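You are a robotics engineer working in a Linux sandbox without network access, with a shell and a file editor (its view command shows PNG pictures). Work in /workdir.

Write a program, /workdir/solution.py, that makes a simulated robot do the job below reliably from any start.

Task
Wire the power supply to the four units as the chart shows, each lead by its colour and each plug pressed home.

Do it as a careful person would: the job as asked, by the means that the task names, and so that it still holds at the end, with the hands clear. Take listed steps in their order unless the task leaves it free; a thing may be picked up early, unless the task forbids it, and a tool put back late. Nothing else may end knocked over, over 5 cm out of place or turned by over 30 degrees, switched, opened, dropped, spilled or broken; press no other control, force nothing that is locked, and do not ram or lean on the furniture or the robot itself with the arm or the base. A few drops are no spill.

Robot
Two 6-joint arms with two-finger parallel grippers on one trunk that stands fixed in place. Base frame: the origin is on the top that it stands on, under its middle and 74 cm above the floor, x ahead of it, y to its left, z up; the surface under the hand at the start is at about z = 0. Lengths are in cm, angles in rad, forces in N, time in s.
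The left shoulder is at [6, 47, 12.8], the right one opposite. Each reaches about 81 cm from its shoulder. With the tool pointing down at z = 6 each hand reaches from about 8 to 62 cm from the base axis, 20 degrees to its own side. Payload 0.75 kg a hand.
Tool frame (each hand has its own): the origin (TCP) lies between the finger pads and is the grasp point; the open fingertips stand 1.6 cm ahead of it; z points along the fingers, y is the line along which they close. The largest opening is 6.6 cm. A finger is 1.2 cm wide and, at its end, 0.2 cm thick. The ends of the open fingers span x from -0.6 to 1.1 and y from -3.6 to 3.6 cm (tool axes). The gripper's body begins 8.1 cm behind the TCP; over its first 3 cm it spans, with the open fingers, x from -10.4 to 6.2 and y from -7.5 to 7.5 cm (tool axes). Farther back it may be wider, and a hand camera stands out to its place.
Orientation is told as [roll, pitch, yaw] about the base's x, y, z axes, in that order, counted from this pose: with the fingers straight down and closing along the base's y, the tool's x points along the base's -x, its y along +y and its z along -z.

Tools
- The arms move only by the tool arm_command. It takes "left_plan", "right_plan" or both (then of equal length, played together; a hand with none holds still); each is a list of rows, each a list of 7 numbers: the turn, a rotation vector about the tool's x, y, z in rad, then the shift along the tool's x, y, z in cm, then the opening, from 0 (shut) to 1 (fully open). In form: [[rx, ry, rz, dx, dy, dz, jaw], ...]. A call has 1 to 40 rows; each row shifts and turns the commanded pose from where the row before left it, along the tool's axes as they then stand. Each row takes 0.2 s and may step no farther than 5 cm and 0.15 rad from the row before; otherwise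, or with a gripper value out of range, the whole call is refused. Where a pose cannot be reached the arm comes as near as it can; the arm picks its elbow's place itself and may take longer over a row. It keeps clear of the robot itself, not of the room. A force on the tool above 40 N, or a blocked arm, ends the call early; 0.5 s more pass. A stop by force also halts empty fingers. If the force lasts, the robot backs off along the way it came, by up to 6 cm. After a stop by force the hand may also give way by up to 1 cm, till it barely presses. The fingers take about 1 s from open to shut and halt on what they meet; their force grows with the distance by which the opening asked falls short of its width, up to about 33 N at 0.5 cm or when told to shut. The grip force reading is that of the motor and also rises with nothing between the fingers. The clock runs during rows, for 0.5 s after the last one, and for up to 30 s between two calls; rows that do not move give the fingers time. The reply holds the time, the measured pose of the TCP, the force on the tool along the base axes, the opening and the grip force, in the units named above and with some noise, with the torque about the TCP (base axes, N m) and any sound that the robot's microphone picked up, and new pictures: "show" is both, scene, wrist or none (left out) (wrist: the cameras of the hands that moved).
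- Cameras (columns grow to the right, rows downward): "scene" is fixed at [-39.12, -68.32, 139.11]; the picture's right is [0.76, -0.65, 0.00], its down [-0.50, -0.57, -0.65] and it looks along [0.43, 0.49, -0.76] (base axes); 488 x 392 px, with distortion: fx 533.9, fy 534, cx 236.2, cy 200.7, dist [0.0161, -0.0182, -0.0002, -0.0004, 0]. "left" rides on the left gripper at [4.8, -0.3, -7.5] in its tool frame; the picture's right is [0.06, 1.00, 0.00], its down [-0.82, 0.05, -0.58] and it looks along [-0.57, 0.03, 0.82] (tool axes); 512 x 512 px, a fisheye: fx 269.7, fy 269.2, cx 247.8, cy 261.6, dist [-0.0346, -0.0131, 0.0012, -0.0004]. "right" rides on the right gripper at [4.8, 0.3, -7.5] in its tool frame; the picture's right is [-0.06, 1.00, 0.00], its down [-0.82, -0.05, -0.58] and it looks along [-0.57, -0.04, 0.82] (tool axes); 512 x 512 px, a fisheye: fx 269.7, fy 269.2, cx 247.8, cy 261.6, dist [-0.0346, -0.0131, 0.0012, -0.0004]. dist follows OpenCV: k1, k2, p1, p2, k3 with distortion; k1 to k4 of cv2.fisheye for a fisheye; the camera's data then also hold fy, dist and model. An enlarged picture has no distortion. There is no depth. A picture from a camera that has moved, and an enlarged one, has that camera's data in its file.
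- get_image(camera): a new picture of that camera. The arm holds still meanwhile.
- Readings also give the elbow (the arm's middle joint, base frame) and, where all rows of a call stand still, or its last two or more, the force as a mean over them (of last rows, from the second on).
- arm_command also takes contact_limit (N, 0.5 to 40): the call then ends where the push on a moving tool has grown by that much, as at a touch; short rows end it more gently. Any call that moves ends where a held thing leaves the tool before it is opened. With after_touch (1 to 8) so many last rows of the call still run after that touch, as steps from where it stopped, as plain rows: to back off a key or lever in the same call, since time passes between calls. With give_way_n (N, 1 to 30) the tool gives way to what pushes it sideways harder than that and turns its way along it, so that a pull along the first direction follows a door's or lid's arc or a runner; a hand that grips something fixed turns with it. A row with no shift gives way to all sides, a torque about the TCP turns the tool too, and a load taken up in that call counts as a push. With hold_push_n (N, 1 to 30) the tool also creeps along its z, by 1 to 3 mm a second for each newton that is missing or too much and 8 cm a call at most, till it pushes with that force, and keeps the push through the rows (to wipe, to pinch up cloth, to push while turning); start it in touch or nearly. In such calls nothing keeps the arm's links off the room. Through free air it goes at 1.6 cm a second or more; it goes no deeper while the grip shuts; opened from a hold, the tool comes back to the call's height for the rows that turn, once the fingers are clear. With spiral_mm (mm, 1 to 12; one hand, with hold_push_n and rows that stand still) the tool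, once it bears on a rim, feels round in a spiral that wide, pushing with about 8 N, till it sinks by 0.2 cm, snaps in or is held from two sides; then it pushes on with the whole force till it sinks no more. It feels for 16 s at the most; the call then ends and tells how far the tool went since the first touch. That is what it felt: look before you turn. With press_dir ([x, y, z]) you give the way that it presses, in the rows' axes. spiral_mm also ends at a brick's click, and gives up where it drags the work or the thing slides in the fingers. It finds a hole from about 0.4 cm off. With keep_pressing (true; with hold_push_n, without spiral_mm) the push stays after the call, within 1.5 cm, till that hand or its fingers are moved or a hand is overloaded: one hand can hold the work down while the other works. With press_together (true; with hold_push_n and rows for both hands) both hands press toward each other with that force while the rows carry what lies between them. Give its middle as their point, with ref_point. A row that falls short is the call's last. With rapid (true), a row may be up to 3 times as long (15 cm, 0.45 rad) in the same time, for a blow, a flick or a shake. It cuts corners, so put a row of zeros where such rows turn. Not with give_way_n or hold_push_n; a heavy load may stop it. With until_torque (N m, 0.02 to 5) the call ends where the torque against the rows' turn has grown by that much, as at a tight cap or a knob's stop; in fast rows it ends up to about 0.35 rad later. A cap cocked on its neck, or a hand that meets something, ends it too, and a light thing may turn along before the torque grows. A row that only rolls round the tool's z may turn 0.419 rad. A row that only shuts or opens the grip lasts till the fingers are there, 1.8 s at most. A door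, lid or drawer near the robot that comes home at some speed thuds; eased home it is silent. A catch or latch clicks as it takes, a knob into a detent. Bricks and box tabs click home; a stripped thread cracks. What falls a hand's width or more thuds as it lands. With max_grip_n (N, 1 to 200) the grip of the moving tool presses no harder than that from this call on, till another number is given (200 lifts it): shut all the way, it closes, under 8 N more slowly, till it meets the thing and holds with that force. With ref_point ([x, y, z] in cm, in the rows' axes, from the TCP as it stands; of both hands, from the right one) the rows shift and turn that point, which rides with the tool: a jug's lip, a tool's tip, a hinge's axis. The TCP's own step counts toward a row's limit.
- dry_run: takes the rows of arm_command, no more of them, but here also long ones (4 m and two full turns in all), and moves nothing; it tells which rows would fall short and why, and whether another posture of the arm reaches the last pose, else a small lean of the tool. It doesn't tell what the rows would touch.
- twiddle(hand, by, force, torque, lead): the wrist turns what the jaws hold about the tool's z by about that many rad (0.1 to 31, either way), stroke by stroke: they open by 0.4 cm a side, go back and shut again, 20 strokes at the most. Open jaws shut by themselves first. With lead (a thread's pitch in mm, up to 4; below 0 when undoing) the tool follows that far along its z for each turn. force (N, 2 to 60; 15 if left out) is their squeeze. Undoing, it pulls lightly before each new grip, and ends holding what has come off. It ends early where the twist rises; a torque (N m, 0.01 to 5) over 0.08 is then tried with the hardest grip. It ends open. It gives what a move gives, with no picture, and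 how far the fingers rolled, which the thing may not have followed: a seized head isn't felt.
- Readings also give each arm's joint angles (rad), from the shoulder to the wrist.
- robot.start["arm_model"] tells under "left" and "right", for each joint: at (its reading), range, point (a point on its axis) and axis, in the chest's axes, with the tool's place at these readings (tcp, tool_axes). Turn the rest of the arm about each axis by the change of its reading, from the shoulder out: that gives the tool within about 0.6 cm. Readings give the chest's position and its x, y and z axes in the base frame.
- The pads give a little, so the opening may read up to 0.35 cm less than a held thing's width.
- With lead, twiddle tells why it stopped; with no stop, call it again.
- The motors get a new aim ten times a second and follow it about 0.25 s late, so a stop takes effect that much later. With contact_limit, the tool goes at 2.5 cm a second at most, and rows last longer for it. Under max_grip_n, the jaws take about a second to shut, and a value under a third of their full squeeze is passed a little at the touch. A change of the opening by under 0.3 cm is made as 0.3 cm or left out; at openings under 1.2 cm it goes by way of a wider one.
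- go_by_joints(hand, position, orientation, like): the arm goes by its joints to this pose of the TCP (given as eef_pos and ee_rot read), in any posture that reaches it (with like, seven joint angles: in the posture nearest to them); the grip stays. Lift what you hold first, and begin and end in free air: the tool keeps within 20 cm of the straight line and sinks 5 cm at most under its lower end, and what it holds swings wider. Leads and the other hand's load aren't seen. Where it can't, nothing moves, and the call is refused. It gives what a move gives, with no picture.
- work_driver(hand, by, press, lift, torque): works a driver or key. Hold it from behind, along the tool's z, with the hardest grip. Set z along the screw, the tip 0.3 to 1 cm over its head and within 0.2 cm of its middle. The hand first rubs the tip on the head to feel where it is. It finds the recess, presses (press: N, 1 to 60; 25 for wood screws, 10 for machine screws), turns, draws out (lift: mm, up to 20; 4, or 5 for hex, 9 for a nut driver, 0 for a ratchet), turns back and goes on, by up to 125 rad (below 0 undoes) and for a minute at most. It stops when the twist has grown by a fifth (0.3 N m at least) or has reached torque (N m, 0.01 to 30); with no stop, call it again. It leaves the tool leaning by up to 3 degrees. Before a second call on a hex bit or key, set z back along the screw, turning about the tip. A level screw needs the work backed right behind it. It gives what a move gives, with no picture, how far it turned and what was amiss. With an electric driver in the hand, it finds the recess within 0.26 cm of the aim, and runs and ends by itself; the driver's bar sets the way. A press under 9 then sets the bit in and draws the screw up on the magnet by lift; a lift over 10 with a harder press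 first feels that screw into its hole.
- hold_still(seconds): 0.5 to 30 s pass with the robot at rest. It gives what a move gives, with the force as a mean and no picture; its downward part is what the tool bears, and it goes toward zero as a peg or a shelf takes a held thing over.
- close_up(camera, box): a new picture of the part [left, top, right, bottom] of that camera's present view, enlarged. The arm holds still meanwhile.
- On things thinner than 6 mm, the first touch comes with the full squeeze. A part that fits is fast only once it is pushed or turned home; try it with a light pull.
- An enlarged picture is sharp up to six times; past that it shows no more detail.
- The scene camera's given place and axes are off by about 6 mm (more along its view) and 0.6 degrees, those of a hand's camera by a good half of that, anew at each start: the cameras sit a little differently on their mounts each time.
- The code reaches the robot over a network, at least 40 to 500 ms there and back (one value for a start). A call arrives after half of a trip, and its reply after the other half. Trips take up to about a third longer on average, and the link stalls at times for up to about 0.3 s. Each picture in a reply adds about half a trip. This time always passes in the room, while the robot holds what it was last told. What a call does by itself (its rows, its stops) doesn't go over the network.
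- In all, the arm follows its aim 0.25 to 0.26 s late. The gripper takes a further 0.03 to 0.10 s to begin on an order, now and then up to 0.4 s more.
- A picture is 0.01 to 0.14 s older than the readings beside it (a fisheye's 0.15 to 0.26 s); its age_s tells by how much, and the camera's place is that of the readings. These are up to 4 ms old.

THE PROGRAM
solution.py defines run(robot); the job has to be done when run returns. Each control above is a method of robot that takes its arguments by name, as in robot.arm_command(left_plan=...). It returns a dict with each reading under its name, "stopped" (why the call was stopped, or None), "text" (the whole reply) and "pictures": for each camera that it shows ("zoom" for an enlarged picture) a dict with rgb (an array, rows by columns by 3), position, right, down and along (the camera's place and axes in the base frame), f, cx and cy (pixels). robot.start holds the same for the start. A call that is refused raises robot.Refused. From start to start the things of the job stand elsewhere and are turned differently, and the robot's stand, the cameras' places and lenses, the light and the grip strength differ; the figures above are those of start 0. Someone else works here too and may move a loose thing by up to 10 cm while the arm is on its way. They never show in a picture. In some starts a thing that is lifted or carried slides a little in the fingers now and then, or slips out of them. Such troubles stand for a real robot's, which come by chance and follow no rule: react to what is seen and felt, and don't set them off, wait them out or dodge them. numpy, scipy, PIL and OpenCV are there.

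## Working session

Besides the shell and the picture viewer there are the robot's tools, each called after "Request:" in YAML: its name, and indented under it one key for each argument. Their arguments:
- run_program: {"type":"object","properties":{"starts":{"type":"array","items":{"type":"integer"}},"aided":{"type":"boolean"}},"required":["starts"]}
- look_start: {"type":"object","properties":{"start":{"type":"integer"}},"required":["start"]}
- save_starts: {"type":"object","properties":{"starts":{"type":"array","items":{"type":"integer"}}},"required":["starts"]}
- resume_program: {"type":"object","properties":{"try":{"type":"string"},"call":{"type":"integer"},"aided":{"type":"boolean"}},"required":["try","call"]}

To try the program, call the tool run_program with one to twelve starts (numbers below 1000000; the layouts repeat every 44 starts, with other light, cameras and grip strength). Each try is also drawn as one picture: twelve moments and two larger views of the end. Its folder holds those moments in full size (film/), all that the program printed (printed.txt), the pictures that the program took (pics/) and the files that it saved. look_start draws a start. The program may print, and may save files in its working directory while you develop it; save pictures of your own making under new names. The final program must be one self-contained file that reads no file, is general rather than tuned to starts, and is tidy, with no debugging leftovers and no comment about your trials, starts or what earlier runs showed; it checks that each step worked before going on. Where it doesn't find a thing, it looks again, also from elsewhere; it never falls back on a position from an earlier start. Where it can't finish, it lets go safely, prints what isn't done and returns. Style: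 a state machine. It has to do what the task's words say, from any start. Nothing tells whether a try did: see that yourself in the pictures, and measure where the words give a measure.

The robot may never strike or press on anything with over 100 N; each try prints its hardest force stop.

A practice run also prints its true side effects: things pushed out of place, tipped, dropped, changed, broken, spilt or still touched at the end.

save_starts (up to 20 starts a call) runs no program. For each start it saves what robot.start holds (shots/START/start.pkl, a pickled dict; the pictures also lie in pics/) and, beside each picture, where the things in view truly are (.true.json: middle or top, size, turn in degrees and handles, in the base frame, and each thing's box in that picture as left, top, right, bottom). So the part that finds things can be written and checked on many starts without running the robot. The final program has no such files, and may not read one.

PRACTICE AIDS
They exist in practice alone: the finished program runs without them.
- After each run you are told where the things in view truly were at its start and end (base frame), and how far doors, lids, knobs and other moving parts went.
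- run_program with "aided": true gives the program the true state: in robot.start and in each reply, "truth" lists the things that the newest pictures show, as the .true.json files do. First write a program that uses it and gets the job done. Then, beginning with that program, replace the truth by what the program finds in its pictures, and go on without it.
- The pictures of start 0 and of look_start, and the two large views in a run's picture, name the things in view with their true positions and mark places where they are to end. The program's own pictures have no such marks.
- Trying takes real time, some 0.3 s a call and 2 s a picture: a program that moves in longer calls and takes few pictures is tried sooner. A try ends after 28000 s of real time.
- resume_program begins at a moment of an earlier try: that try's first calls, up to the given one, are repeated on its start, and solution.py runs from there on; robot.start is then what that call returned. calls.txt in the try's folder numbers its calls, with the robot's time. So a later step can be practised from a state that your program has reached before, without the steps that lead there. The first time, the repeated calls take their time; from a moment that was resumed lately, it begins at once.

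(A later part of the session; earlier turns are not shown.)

Request:
run_program:
  starts: [20,21,22,23,24,25,26,27,28,29]
  aided: true

```text
start 20: the program ran to its end; ended at 738 s after 506 calls; force stops 1, the hardest at 40 N; side effects: none; picture: runs/037_start20/film.png
truly, at the start (base frame, cm): red lead middle [24.7, -1.3, 0.3]; red plug middle [16.2, 1.9, 0.7], turned 82.0 degrees; red plug middle [15.6, -2.2, 0.7], turned 82.0 degrees; blue lead middle [40.7, 39.3, 0.4]; blue plug middle [32.0, 42.1, 0.6], turned 84.0 degrees; blue plug middle [31.7, 38.0, 0.7], turned 87.0 degrees; yellow lead middle [37.3, 34.6, 0.3]; yellow plug middle [28.8, 31.3, 0.7], turned 125.0 degrees; yellow plug middle [31.1, 27.8, 0.7], turned 125.0 degrees; green lead middle [37.4, -20.1, 0.3]; green plug middle [29.3, -15.7, 0.7], turned 75.0 degrees; green plug middle [28.3, -19.8, 0.7], turned 75.0 degrees; machine base middle [32.2, 9.8, 2.3], turned -92.0 degrees; wiring chart middle [58.0, 5.6, 13.3], turned -89.0 degrees; new temperature probe middle [28.9, -35.6, 2.8], turned -92.0 degrees; probe holder middle [28.9, -35.6, 1.2], turned -92.0 degrees
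truly, at the end (base frame, cm): red lead middle [34.9, 11.4, 8.4]; red plug middle [37.8, 19.2, 6.0], turned -79.0 degrees; red plug middle [28.0, 6.3, 6.0], turned -165.0 degrees; blue lead middle [30.6, 14.7, 9.5]; blue plug middle [37.6, 12.6, 6.0], turned 4.0 degrees; blue plug middle [28.4, 19.5, 6.0], turned -30.0 degrees; yellow lead middle [28.5, 2.4, 9.5]; yellow plug middle [27.6, -0.3, 6.0], turned -60.0 degrees; yellow plug middle [37.3, 6.0, 6.0], turned 10.0 degrees; green lead middle [34.4, 7.4, 11.1]; green plug middle [37.1, -0.6, 6.0], turned -141.0 degrees; green plug middle [28.2, 12.9, 6.0], turned 115.0 degrees; head cover middle [26.1, -55.7, 6.7], turned -92.0 degrees; new temperature probe middle [28.9, -35.6, 2.8], turned -92.0 degrees; probe holder middle [28.9, -35.6, 1.2], turned -92.0 degrees; steamer head leaflet middle [57.9, -57.3, 13.3], turned -92.0 degrees
PICK: the left arm was stopped
PICK: the blue plug is not where it was
RELAY: the left arm has no free way
RELAY: the left arm has no free way
RELAY: the left arm has no free way

start 21: the program ran to its end; ended at 636 s after 469 calls; force stops 1, the hardest at 40 N; side effects: none; picture: runs/037_start21/film.png
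truly, at the start (base frame, cm): red lead middle [32.2, -7.3, 0.5]; red plug middle [23.4, -4.8, 0.6], turned 87.0 degrees; red plug middle [23.2, -9.2, 0.7], turned 90.0 degrees; blue lead middle [34.2, 43.4, 0.3]; blue plug middle [26.6, 48.6, 0.7], turned 69.0 degrees; blue plug middle [25.1, 44.7, 0.7], turned 69.0 degrees; yellow lead middle [39.2, 33.4, 0.3]; yellow plug middle [30.2, 34.8, 0.7], turned 95.0 degrees; yellow plug middle [30.5, 30.6, 0.7], turned 95.0 degrees; green lead middle [23.8, -10.2, 0.3]; green plug middle [14.7, -10.3, 0.7], turned 105.0 degrees; green plug middle [15.7, -14.4, 0.7], turned 104.0 degrees; head cover middle [29.7, -53.0, 6.7], turned -89.0 degrees; new temperature probe middle [31.4, -32.8, 2.8], turned -89.0 degrees; steamer head leaflet middle [61.5, -52.9, 13.3], turned -89.0 degrees; probe holder middle [31.4, -32.8, 1.2], turned -89.0 degrees
truly, at the end (base frame, cm): red lead middle [30.9, 16.9, 9.1]; red plug middle [37.2, 22.7, 6.0], turned -81.0 degrees; red plug middle [28.0, 9.3, 6.1], turned -64.0 degrees; blue lead middle [35.3, 22.8, 9.7]; blue plug middle [37.3, 16.1, 6.0], turned -14.0 degrees; blue plug middle [27.8, 22.5, 6.0], turned 95.0 degrees; yellow lead middle [30.5, 8.4, 7.2]; yellow plug middle [28.1, 2.7, 6.0], turned -60.0 degrees; yellow plug middle [37.5, 9.5, 6.0], turned 30.0 degrees; green lead middle [35.0, 11.1, 10.7]; green plug middle [27.9, 15.9, 6.0], turned 84.0 degrees; green plug middle [37.5, 2.9, 6.0], turned 111.0 degrees; head cover middle [29.7, -53.0, 6.7], turned -89.0 degrees; new temperature probe middle [31.4, -32.8, 2.8], turned -89.0 degrees; probe holder middle [31.4, -32.8, 1.2], turned -89.0 degrees; steamer head leaflet middle [61.5, -52.9, 13.3], turned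 -89.0 degrees
CARRY: the right arm was stopped
PRESS: the right arm was stopped

start 22: the program ran to its end; ended at 921 s after 502 calls; force stops 0; side effects: none; picture: runs/037_start22/film.png
truly, at the start (base frame, cm): red lead middle [20.7, -8.4, 0.3]; red plug middle [12.0, -5.6, 0.7], turned 85.0 degrees; red plug middle [11.7, -9.8, 0.7], turned 85.0 degrees; blue lead middle [16.4, 27.0, 0.3]; blue plug middle [7.4, 29.1, 0.7], turned 91.0 degrees; blue plug middle [7.5, 24.9, 0.7], turned 91.0 degrees; yellow lead middle [41.0, 30.9, 0.3]; yellow plug middle [32.6, 34.2, 0.7], turned 82.0 degrees; yellow plug middle [32.0, 30.1, 0.7], turned 82.0 degrees; green lead middle [34.6, -14.2, 0.3]; green plug middle [25.5, -14.8, 0.7], turned 107.0 degrees; green plug middle [26.7, -18.8, 0.7], turned 107.0 degrees; machine base middle [29.0, 11.0, 2.3], turned -87.0 degrees; wiring chart middle [54.3, 11.1, 13.3], turned -96.0 degrees; new temperature probe middle [29.6, -34.5, 2.8], turned -87.0 degrees; probe holder middle [29.6, -34.5, 1.2], turned -87.0 degrees
truly, at the end (base frame, cm): red lead middle [30.4, 14.6, 12.5]; red plug middle [25.0, 7.5, 6.0], turned 49.0 degrees; red plug middle [33.8, 21.1, 6.0], turned 84.0 degrees; blue lead middle [31.7, 21.1, 8.2]; blue plug middle [34.1, 14.6, 6.0], turned -66.0 degrees; blue plug middle [24.4, 20.7, 6.0], turned 104.0 degrees; yellow lead middle [30.7, 4.0, 11.7]; yellow plug middle [34.4, 7.9, 6.0], turned -150.0 degrees; yellow plug middle [25.3, 0.9, 6.0], turned -68.0 degrees; green lead middle [31.5, 9.2, 12.0]; green plug middle [34.7, 1.4, 6.0], turned 108.0 degrees; green plug middle [24.7, 14.1, 6.0], turned -170.0 degrees; head cover middle [28.5, -54.8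, 6.7], turned -87.0 degrees; new temperature probe middle [29.6, -34.5, 2.8], turned -87.0 degrees; probe holder middle [29.6, -34.5, 1.2], turned -87.0 degrees; steamer head leaflet middle [60.4, -53.6, 13.3], turned -87.0 degrees
PICK: the red plug lies too close to something
PICK: the red plug lies too close to something
PICK: the red plug is not where it was

start 23: the program ran to its end; ended at 722 s after 532 calls; force stops 0; side effects: none; picture: runs/037_start23/film.png
truly, at the start (base frame, cm): red lead middle [24.0, 3.7, 0.3]; red plug middle [15.7, 7.5, 0.7], turned 78.0 degrees; red plug middle [14.9, 3.4, 0.7], turned 78.0 degrees; blue lead middle [39.1, 44.6, 0.3]; blue plug middle [32.0, 50.3, 0.7], turned 65.0 degrees; blue plug middle [30.2, 46.5, 0.7], turned 65.0 degrees; yellow lead middle [31.2, 34.8, 0.3]; yellow plug middle [22.5, 37.7, 0.7], turned 85.0 degrees; yellow plug middle [22.2, 33.6, 0.7], turned 85.0 degrees; green lead middle [22.9, -15.9, 0.3]; green plug middle [16.8, -9.0, 0.7], turned 55.0 degrees; green plug middle [14.4, -12.5, 0.7], turned 55.0 degrees; machine base middle [35.9, 14.0, 2.3], turned -94.0 degrees; new temperature probe middle [31.6, -31.3, 2.8], turned -94.0 degrees; probe holder middle [31.6, -31.3, 1.2], turned -94.0 degrees; wiring chart middle [61.6, 17.2, 13.3], turned -86.0 degrees
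truly, at the end (base frame, cm): red lead middle [35.9, 18.0, 8.1]; red plug middle [42.1, 23.4, 6.0], turned -134.0 degrees; red plug middle [31.7, 10.9, 6.0], turned -72.0 degrees; blue lead middle [37.7, 18.8, 7.7]; blue plug middle [41.6, 16.8, 6.1], turned 10.0 degrees; blue plug middle [32.7, 24.1, 6.0], turned -31.0 degrees; yellow lead middle [32.9, 9.3, 10.7]; yellow plug middle [31.3, 4.3, 6.0], turned -55.0 degrees; yellow plug middle [41.1, 10.2, 6.0], turned -12.0 degrees; green lead middle [36.3, 8.7, 9.1]; green plug middle [40.7, 3.7, 6.0], turned -148.0 degrees; green plug middle [32.2, 17.5, 6.0], turned 153.0 degrees; head cover middle [28.3, -51.3, 6.7], turned -94.0 degrees; new temperature probe middle [31.6, -31.3, 2.8], turned -94.0 degrees; probe holder middle [31.6, -31.3, 1.2], turned -94.0 degrees; steamer head leaflet middle [60.1, -53.6, 13.3], turned -94.0 degrees
PICK: the blue plug is not where it was

start 24: the program ran to its end; ended at 615 s after 410 calls; force stops 0; side effects: none; picture: runs/037_start24/film.png
truly, at the start (base frame, cm): red lead middle [46.8, -6.8, 0.3]; red plug middle [39.5, -1.2, 0.7], turned 66.0 degrees; red plug middle [37.8, -5.0, 0.7], turned 66.0 degrees; blue lead middle [29.4, 50.7, 0.3]; blue plug middle [20.3, 50.0, 0.7], turned 108.0 degrees; blue plug middle [21.6, 46.0, 0.7], turned 108.0 degrees; yellow lead middle [26.7, 34.3, 0.3]; yellow plug middle [18.3, 38.0, 0.7], turned 80.0 degrees; yellow plug middle [17.6, 33.9, 0.7], turned 80.0 degrees; green lead middle [47.8, -15.9, 0.3]; green plug middle [39.4, -12.2, 0.7], turned 80.0 degrees; green plug middle [38.6, -16.3, 0.7], turned 80.0 degrees; head cover middle [31.2, -49.3, 6.7], turned -89.0 degrees;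 new temperature probe middle [33.0, -29.1, 2.8], turned -89.0 degrees; steamer head leaflet middle [63.1, -49.3, 13.3], turned -89.0 degrees; probe holder middle [33.0, -29.1, 1.2], turned -89.0 degrees
truly, at the end (base frame, cm): red lead middle [35.5, 18.8, 12.8]; red plug middle [39.2, 26.4, 6.0], turned -84.0 degrees; red plug middle [29.9, 13.1, 6.0], turned 109.0 degrees; blue lead middle [33.6, 21.2, 13.8]; blue plug middle [39.3, 19.8, 6.0], turned -57.0 degrees; blue plug middle [29.8, 26.3, 6.0], turned 95.0 degrees; yellow lead middle [30.9, 11.4, 8.2]; yellow plug middle [30.0, 6.5, 6.0], turned -61.0 degrees; yellow plug middle [39.3, 13.2, 6.0], turned 3.0 degrees; green lead middle [36.6, 14.8, 12.1]; green plug middle [39.4, 6.6, 6.0], turned 109.0 degrees; green plug middle [29.9, 19.7, 6.0], turned 145.0 degrees; head cover middle [31.2, -49.3, 6.7], turned -89.0 degrees; new temperature probe middle [33.0, -29.1, 2.8], turned -89.0 degrees; probe holder middle [33.0, -29.1, 1.2], turned -89.0 degrees; machine base middle [34.1, 16.4, 2.3], turned -89.0 degrees
CARRY: the blue plug cannot be seated as it is held

start 25: the program ran to its end; ended at 717 s after 561 calls; force stops 0; side effects: none; picture: runs/037_start25/film.png
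truly, at the start (base frame, cm): red lead middle [26.3, 3.7, 0.3]; red plug middle [17.5, 6.2, 0.7], turned 87.0 degrees; red plug middle [17.3, 2.0, 0.7], turned 87.0 degrees; blue lead middle [46.6, 48.7, 0.3]; blue plug middle [37.5, 49.4, 0.7], turned 99.0 degrees; blue plug middle [38.2, 45.2, 0.7], turned 99.0 degrees; yellow lead middle [43.2, 29.0, 0.3]; yellow plug middle [36.7, 35.2, 0.7], turned 55.0 degrees; yellow plug middle [34.3, 31.7, 0.7], turned 55.0 degrees; green lead middle [33.9, -4.0, 0.3]; green plug middle [25.2, -6.8, 0.7], turned 121.0 degrees; green plug middle [27.3, -10.4, 0.7], turned 121.0 degrees; machine base middle [35.4, 12.6, 2.3], turned -86.0 degrees; wiring chart middle [60.4, 9.3, 13.3], turned -90.0 degrees; new temperature probe middle [37.1, -32.9, 2.8], turned -86.0 degrees; probe holder middle [37.1, -32.9, 1.2], turned -86.0 degrees
truly, at the end (base frame, cm): red lead middle [36.0, 16.8, 11.5]; red plug middle [40.0, 22.9, 6.2], turned 69.0 degrees; red plug middle [31.5, 9.0, 6.0], turned 156.0 degrees; blue lead middle [36.7, 21.7, 7.8]; blue plug middle [30.5, 22.2, 6.0], turned 108.0 degrees; blue plug middle [40.3, 16.3, 6.0], turned 15.0 degrees; yellow lead middle [40.1, 3.2, 8.7]; yellow plug middle [31.9, 2.5, 6.0], turned -24.0 degrees; yellow plug middle [40.8, 9.7, 6.0], turned 25.0 degrees; green lead middle [32.9, 6.7, 9.6]; green plug middle [41.2, 3.1, 6.0], turned 36.0 degrees; green plug middle [30.9, 15.6, 6.0], turned -50.0 degrees; head cover middle [36.5, -53.2, 6.7], turned -86.0 degrees; new temperature probe middle [37.1, -32.9, 2.8], turned -86.0 degrees; probe holder middle [37.1, -32.9, 1.2], turned -86.0 degrees; scrap tray middle [31.5, -74.4, 1.1], turned -86.0 degrees
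PICK: the left arm was stopped

start 26: the program ran to its end; ended at 1470 s after 821 calls; force stops 0; side effects: none; picture: runs/037_start26/film.png
truly, at the start (base frame, cm): red lead middle [27.3, -12.4, 0.3]; red plug middle [19.0, -8.7, 0.7], turned 79.0 degrees; red plug middle [18.2, -12.8, 0.7], turned 79.0 degrees; blue lead middle [38.9, 52.0, 0.3]; blue plug middle [30.4, 48.7, 0.7], turned 125.0 degrees; blue plug middle [32.8, 45.2, 0.7], turned 125.0 degrees; yellow lead middle [22.6, 25.1, 0.3]; yellow plug middle [14.1, 28.5, 0.7], turned 81.0 degrees; yellow plug middle [13.5, 24.4, 0.7], turned 81.0 degrees; green lead middle [24.6, -19.8, 0.3]; green plug middle [16.0, -16.6, 0.7], turned 82.0 degrees; green plug middle [15.5, -20.7, 0.7], turned 82.0 degrees; machine base middle [31.5, 12.3, 2.3], turned -88.0 degrees; wiring chart middle [56.3, 8.2, 13.3], turned -88.0 degrees; new temperature probe middle [31.2, -33.3, 2.8], turned -88.0 degrees; probe holder middle [31.2, -33.3, 1.2], turned -88.0 degrees
truly, at the end (base frame, cm): red lead middle [31.0, 16.3, 12.1]; red plug middle [36.6, 22.7, 6.0], turned -81.0 degrees; red plug middle [27.5, 9.4, 6.0], turned 117.0 degrees; blue lead middle [33.2, 22.2, 8.4]; blue plug middle [27.2, 22.5, 6.0], turned 105.0 degrees; blue plug middle [36.8, 16.2, 6.0], turned 9.0 degrees; yellow lead middle [31.6, 6.2, 9.0]; yellow plug middle [27.7, 2.7, 6.0], turned -39.0 degrees; yellow plug middle [36.9, 9.6, 6.0], turned -110.0 degrees; green lead middle [41.8, -0.3, 4.7]; green plug middle [35.0, -3.4, 0.8], turned 103.0 degrees; green plug middle [37.1, 3.0, 6.0], turned 109.0 degrees; head cover middle [29.8, -53.5, 6.7], turned -88.0 degrees; new temperature probe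 middle [31.2, -33.3, 2.8], turned -88.0 degrees; probe holder middle [31.2, -33.3, 1.2], turned -88.0 degrees; steamer head leaflet middle [61.6, -52.9, 13.3], turned -88.0 degrees
RELAY: the right arm has no free way
RELAY: the right arm has no free way
RELAY: the right arm has no free way
PICK: the green plug lies too close to something
PICK: the red plug is not where it was
PICK: the fingers meet something beside the green plug
PICK: the green plug keeps moving away
PICK: the green plug keeps moving away
PINCH_CORD: the fingers did not close on the green cord alone
Not done: socket BRUSH has no plug that is seen to be home.

start 27: the program ran to its end; ended at 936 s after 585 calls; force stops 0; side effects: none; picture: runs/037_start27/film.png
truly, at the start (base frame, cm): red lead middle [49.1, -9.5, 0.3]; red plug middle [42.3, -5.3, 0.7], turned 64.0 degrees; red plug middle [40.4, -9.1, 0.7], turned 64.0 degrees; blue lead middle [29.8, 36.2, 0.3]; blue plug middle [20.8, 37.9, 0.7], turned 93.0 degrees; blue plug middle [21.0, 33.7, 0.7], turned 93.0 degrees; yellow lead middle [30.2, 23.8, 0.3]; yellow plug middle [21.4, 26.1, 0.7], turned 89.0 degrees; yellow plug middle [21.3, 21.9, 0.7], turned 89.0 degrees; green lead middle [43.5, -16.5, 0.3]; green plug middle [35.2, -20.4, 0.7], turned 128.0 degrees; green plug middle [37.7, -23.7, 0.7], turned 128.0 degrees; machine base middle [38.3, 12.2, 2.3], turned -90.0 degrees; wiring chart middle [63.8, 8.0, 13.3], turned -94.0 degrees; new temperature probe middle [36.5, -33.3, 2.8], turned -90.0 degrees; probe holder middle [36.5, -33.3, 1.2], turned -90.0 degrees
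truly, at the end (base frame, cm): red lead middle [37.3, 15.2, 11.6]; red plug middle [43.6, 22.0, 6.0], turned -80.0 degrees; red plug middle [34.2, 9.0, 6.0], turned 107.0 degrees; blue lead middle [40.2, 21.1, 8.0]; blue plug middle [34.2, 22.1, 6.0], turned 98.0 degrees; blue plug middle [43.6, 15.5, 6.0], turned 10.0 degrees; yellow lead middle [35.5, 7.5, 8.0]; yellow plug middle [34.2, 2.3, 6.0], turned -56.0 degrees; yellow plug middle [43.5, 8.9, 6.0], turned 12.0 degrees; green lead middle [37.3, 8.4, 13.3]; green plug middle [43.6, 2.3, 6.0], turned -158.0 degrees; green plug middle [34.2, 15.5, 6.0], turned -76.0 degrees; head cover middle [34.3, -53.5, 6.7], turned -90.0 degrees; new temperature probe middle [36.5, -33.3, 2.8], turned -90.0 degrees; probe holder middle [36.5, -33.3, 1.2], turned -90.0 degrees; scrap tray middle [27.7, -74.2, 1.1], turned -90.0 degrees
PICK: the blue plug is not where it was

start 28: the program ran to its end; ended at 765 s after 478 calls; force stops 0; side effects: none; picture: runs/037_start28/film.png
truly, at the start (base frame, cm): red lead middle [28.6, -6.1, 0.3]; red plug middle [21.2, -0.8, 0.7], turned 67.0 degrees; red plug middle [19.6, -4.6, 0.7], turned 67.0 degrees; blue lead middle [53.3, 40.8, 0.3]; blue plug middle [47.2, 47.7, 0.7], turned 55.0 degrees; blue plug middle [44.9, 44.2, 0.7], turned 55.0 degrees; yellow lead middle [42.9, 38.3, 0.3]; yellow plug middle [34.0, 36.5, 0.7], turned 115.0 degrees; yellow plug middle [35.7, 32.7, 0.7], turned 115.0 degrees; green lead middle [41.6, -18.2, 0.3]; green plug middle [32.6, -16.9, 0.7], turned 95.0 degrees; green plug middle [32.9, -21.1, 0.7], turned 95.0 degrees; machine base middle [37.7, 13.2, 2.3], turned -96.0 degrees; wiring chart middle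 [59.6, 5.1, 13.3], turned -99.0 degrees; new temperature probe middle [31.6, -31.9, 2.8], turned -96.0 degrees; probe holder middle [31.6, -31.9, 1.2], turned -96.0 degrees
truly, at the end (base frame, cm): red lead middle [39.7, 15.3, 12.2]; red plug middle [43.9, 22.4, 6.0], turned 36.0 degrees; red plug middle [33.2, 10.3, 6.0], turned -144.0 degrees; blue lead middle [37.8, 17.9, 12.6]; blue plug middle [43.2, 16.0, 6.0], turned -11.0 degrees; blue plug middle [34.6, 23.5, 6.0], turned 96.0 degrees; yellow lead middle [38.9, 5.0, 8.9]; yellow plug middle [42.5, 9.4, 6.0], turned -156.0 degrees; yellow plug middle [32.6, 3.8, 6.0], turned -49.0 degrees; green lead middle [39.3, 10.5, 12.2]; green plug middle [41.9, 2.8, 6.0], turned 98.0 degrees; green plug middle [33.9, 16.9, 6.0], turned 154.0 degrees; head cover middle [27.5, -51.8, 6.7], turned -96.0 degrees; new temperature probe middle [31.6, -31.9, 2.8], turned -96.0 degrees; probe holder middle [31.6, -31.9, 1.2], turned -96.0 degrees; steamer head leaflet middle [59.2, -55.4, 13.3], turned -96.0 degrees

start 29: the program ran to its end; ended at 786 s after 524 calls; force stops 1, the hardest at 40 N; side effects: none; picture: runs/037_start29/film.png
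truly, at the start (base frame, cm): red lead middle [27.0, -9.3, 0.3]; red plug middle [18.1, -7.3, 0.7], turned 91.0 degrees; red plug middle [18.2, -11.5, 0.7], turned 91.0 degrees; blue lead middle [24.4, 34.5, 0.3]; blue plug middle [17.2, 40.1, 0.7], turned 66.0 degrees; blue plug middle [15.5, 36.3, 0.7], turned 66.0 degrees; yellow lead middle [24.4, 21.1, 0.3]; yellow plug middle [15.7, 24.1, 0.7], turned 84.0 degrees; yellow plug middle [15.4, 20.0, 0.7], turned 85.0 degrees; green lead middle [35.4, -26.4, 0.3]; green plug middle [29.1, -19.7, 0.7], turned 56.0 degrees; green plug middle [26.8, -23.2, 0.7], turned 56.0 degrees; machine base middle [32.9, 12.5, 2.3], turned -87.0 degrees; wiring chart middle [56.1, 25.6, 13.3], turned -83.0 degrees; new temperature probe middle [33.8, -33.0, 2.8], turned -87.0 degrees; probe holder middle [33.8, -33.0, 1.2], turned -87.0 degrees
truly, at the end (base frame, cm): red lead middle [35.6, 15.5, 12.0]; red plug middle [29.0, 9.3, 6.0], turned 103.0 degrees; red plug middle [37.7, 22.9, 6.0], turned -6.0 degrees; blue lead middle [31.5, 16.0, 8.4]; blue plug middle [38.1, 16.3, 6.0], turned -71.0 degrees; blue plug middle [28.3, 22.4, 6.0], turned -52.0 degrees; yellow lead middle [30.4, 7.4, 7.9]; yellow plug middle [29.4, 2.6, 6.0], turned -61.0 degrees; yellow plug middle [38.4, 9.7, 6.0], turned 28.0 degrees; green lead middle [35.8, 11.1, 11.2]; green plug middle [38.7, 3.2, 6.0], turned 125.0 degrees; green plug middle [28.7, 15.8, 6.0], turned 159.0 degrees; head cover middle [32.8, -53.3, 6.7], turned -87.0 degrees; new temperature probe middle [33.8, -33.0, 2.8], turned -87.0 degrees; probe holder middle [33.8, -33.0, 1.2], turned -87.0 degrees; wiring chart middle [56.1, 25.6, 13.3], turned -83.0 degrees
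PICK: the blue plug keeps moving away
PRESS: the right arm was stopped
```

```bash
cd /workdir && ls runs | tail -15 && wc -l src/*.py && cat dev/brief.sh && ./dev/brief.sh 037_start25 200 | head -120
```

```text
033_start13
034_start13
035_start13
036_start13
036_start57
037_start20
037_start21
037_start22
037_start23
037_start24
037_start25
037_start26
037_start27
037_start28
037_start29
   101 src/10_geometry.py
   128 src/20_view.py
   181 src/30_base.py
    58 src/35_chart.py
   283 src/40_plug.py
    67 src/45_cord.py
    60 src/50_kinematics.py
    71 src/55_calibration.py
   137 src/60_room.py
   302 src/65_planner.py
   218 src/67_tactics.py
   224 src/70_arm.py
   115 src/75_cell.py
   711 src/80_job.py
  2656 total
#!/bin/bash
# brief trace of a run
grep -E "plan (left|right)|SETBACK|landing|landed|== regrip|== verify|Error|Trace|raised|base (up|down)|snaps|snag|HEARD (pop|thud|rip)|== inspect" /workdir/runs/$1/say.txt | sed -e "s/'stops so far[^']*',\? \?//" -e "s/snaps.*wall/wall/" -e 's/  */ /g' -e 's/hand out of reach, approached as far as the arm can//' -e 's/(the readings are from after the stop); the commanded pose is now the//' -e 's/landed \[([^)]*)\]/landed/' | cut -c1-${2:-150}
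[52] plan left 58 cost 7.3 yellow [36.93 34.88 0.59] HEATER 
[66] landing [16.99 -6.26 0.64] cs -110 bearing -150
[67] landed TRUE [32.0, 2.2, 10.0] y-26 t5 [17.6, -7.9, 1.1] y102 t65
[90] plan left 58 cost 6.5 yellow [17.5 -7.94 0.91] C 
[133] plan left 52 cost 5.0 blue [37.82 49.24 0.84] PUMP 
[147] landing [38.99 36.74 0.64] cs 20 bearing 60
[148] landed TRUE [30.7, 22.2, 9.9] y110 t4 [42.1, 39.4, 1.1] y-29 t65
[171] plan left 52 cost 3.8 blue [41.96 38.98 0.6 ] B 
[206] plan right 90 cost 5.7 green [ 27.03 -10.48 0.83] [ 11.28 -14.7 0.64] 
[227] plan left 44 cost 11.2 green [ 11.37 -14.45 0.55] BRUSH 
[243] landing [13.97 15.44 0.64] cs -150 bearing 180
[244] landed TRUE [16.4, 10.8, 1.1] y-102 t65 [30.9, 15.7, 9.8] y-53 t1
[304] plan right 58 cost 5.6 green [16.56 10.53 0.85] D 
[373] plan left -90 cost 5.9 red [17.39 6.25 0.58] [ 6.7 14.65 0.64] 
[386] !! SETBACK pick the left arm was stopped ['stopped in row 4 (left hand): the held thing left the tool; the commanded pose is now the measured one']
[394] plan left -90 cost 5.8 red [17.22 6.86 0.72] [ 6.62 14.56 0.64] 
[415] plan left 44 cost 11.2 red [ 6.63 14.35 0.78] A 
[432] landing [48.45 37.28 0.64] cs -20 bearing 60
[433] landed TRUE [39.8, 23.0, 9.5] y72 t1 [53.6, 38.2, 0.9] y-39 t76
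[457] == inspect red t=613 wall=1682
[459] == regrip red t=613 wall=1684
[488] plan left 58 cost 21.1 red [53.46 37.75 0.57] LAMP 
[556] == verify red t=708 wall=2038
[560] == verify red t=714 wall=2051
[561] wall 2055
```

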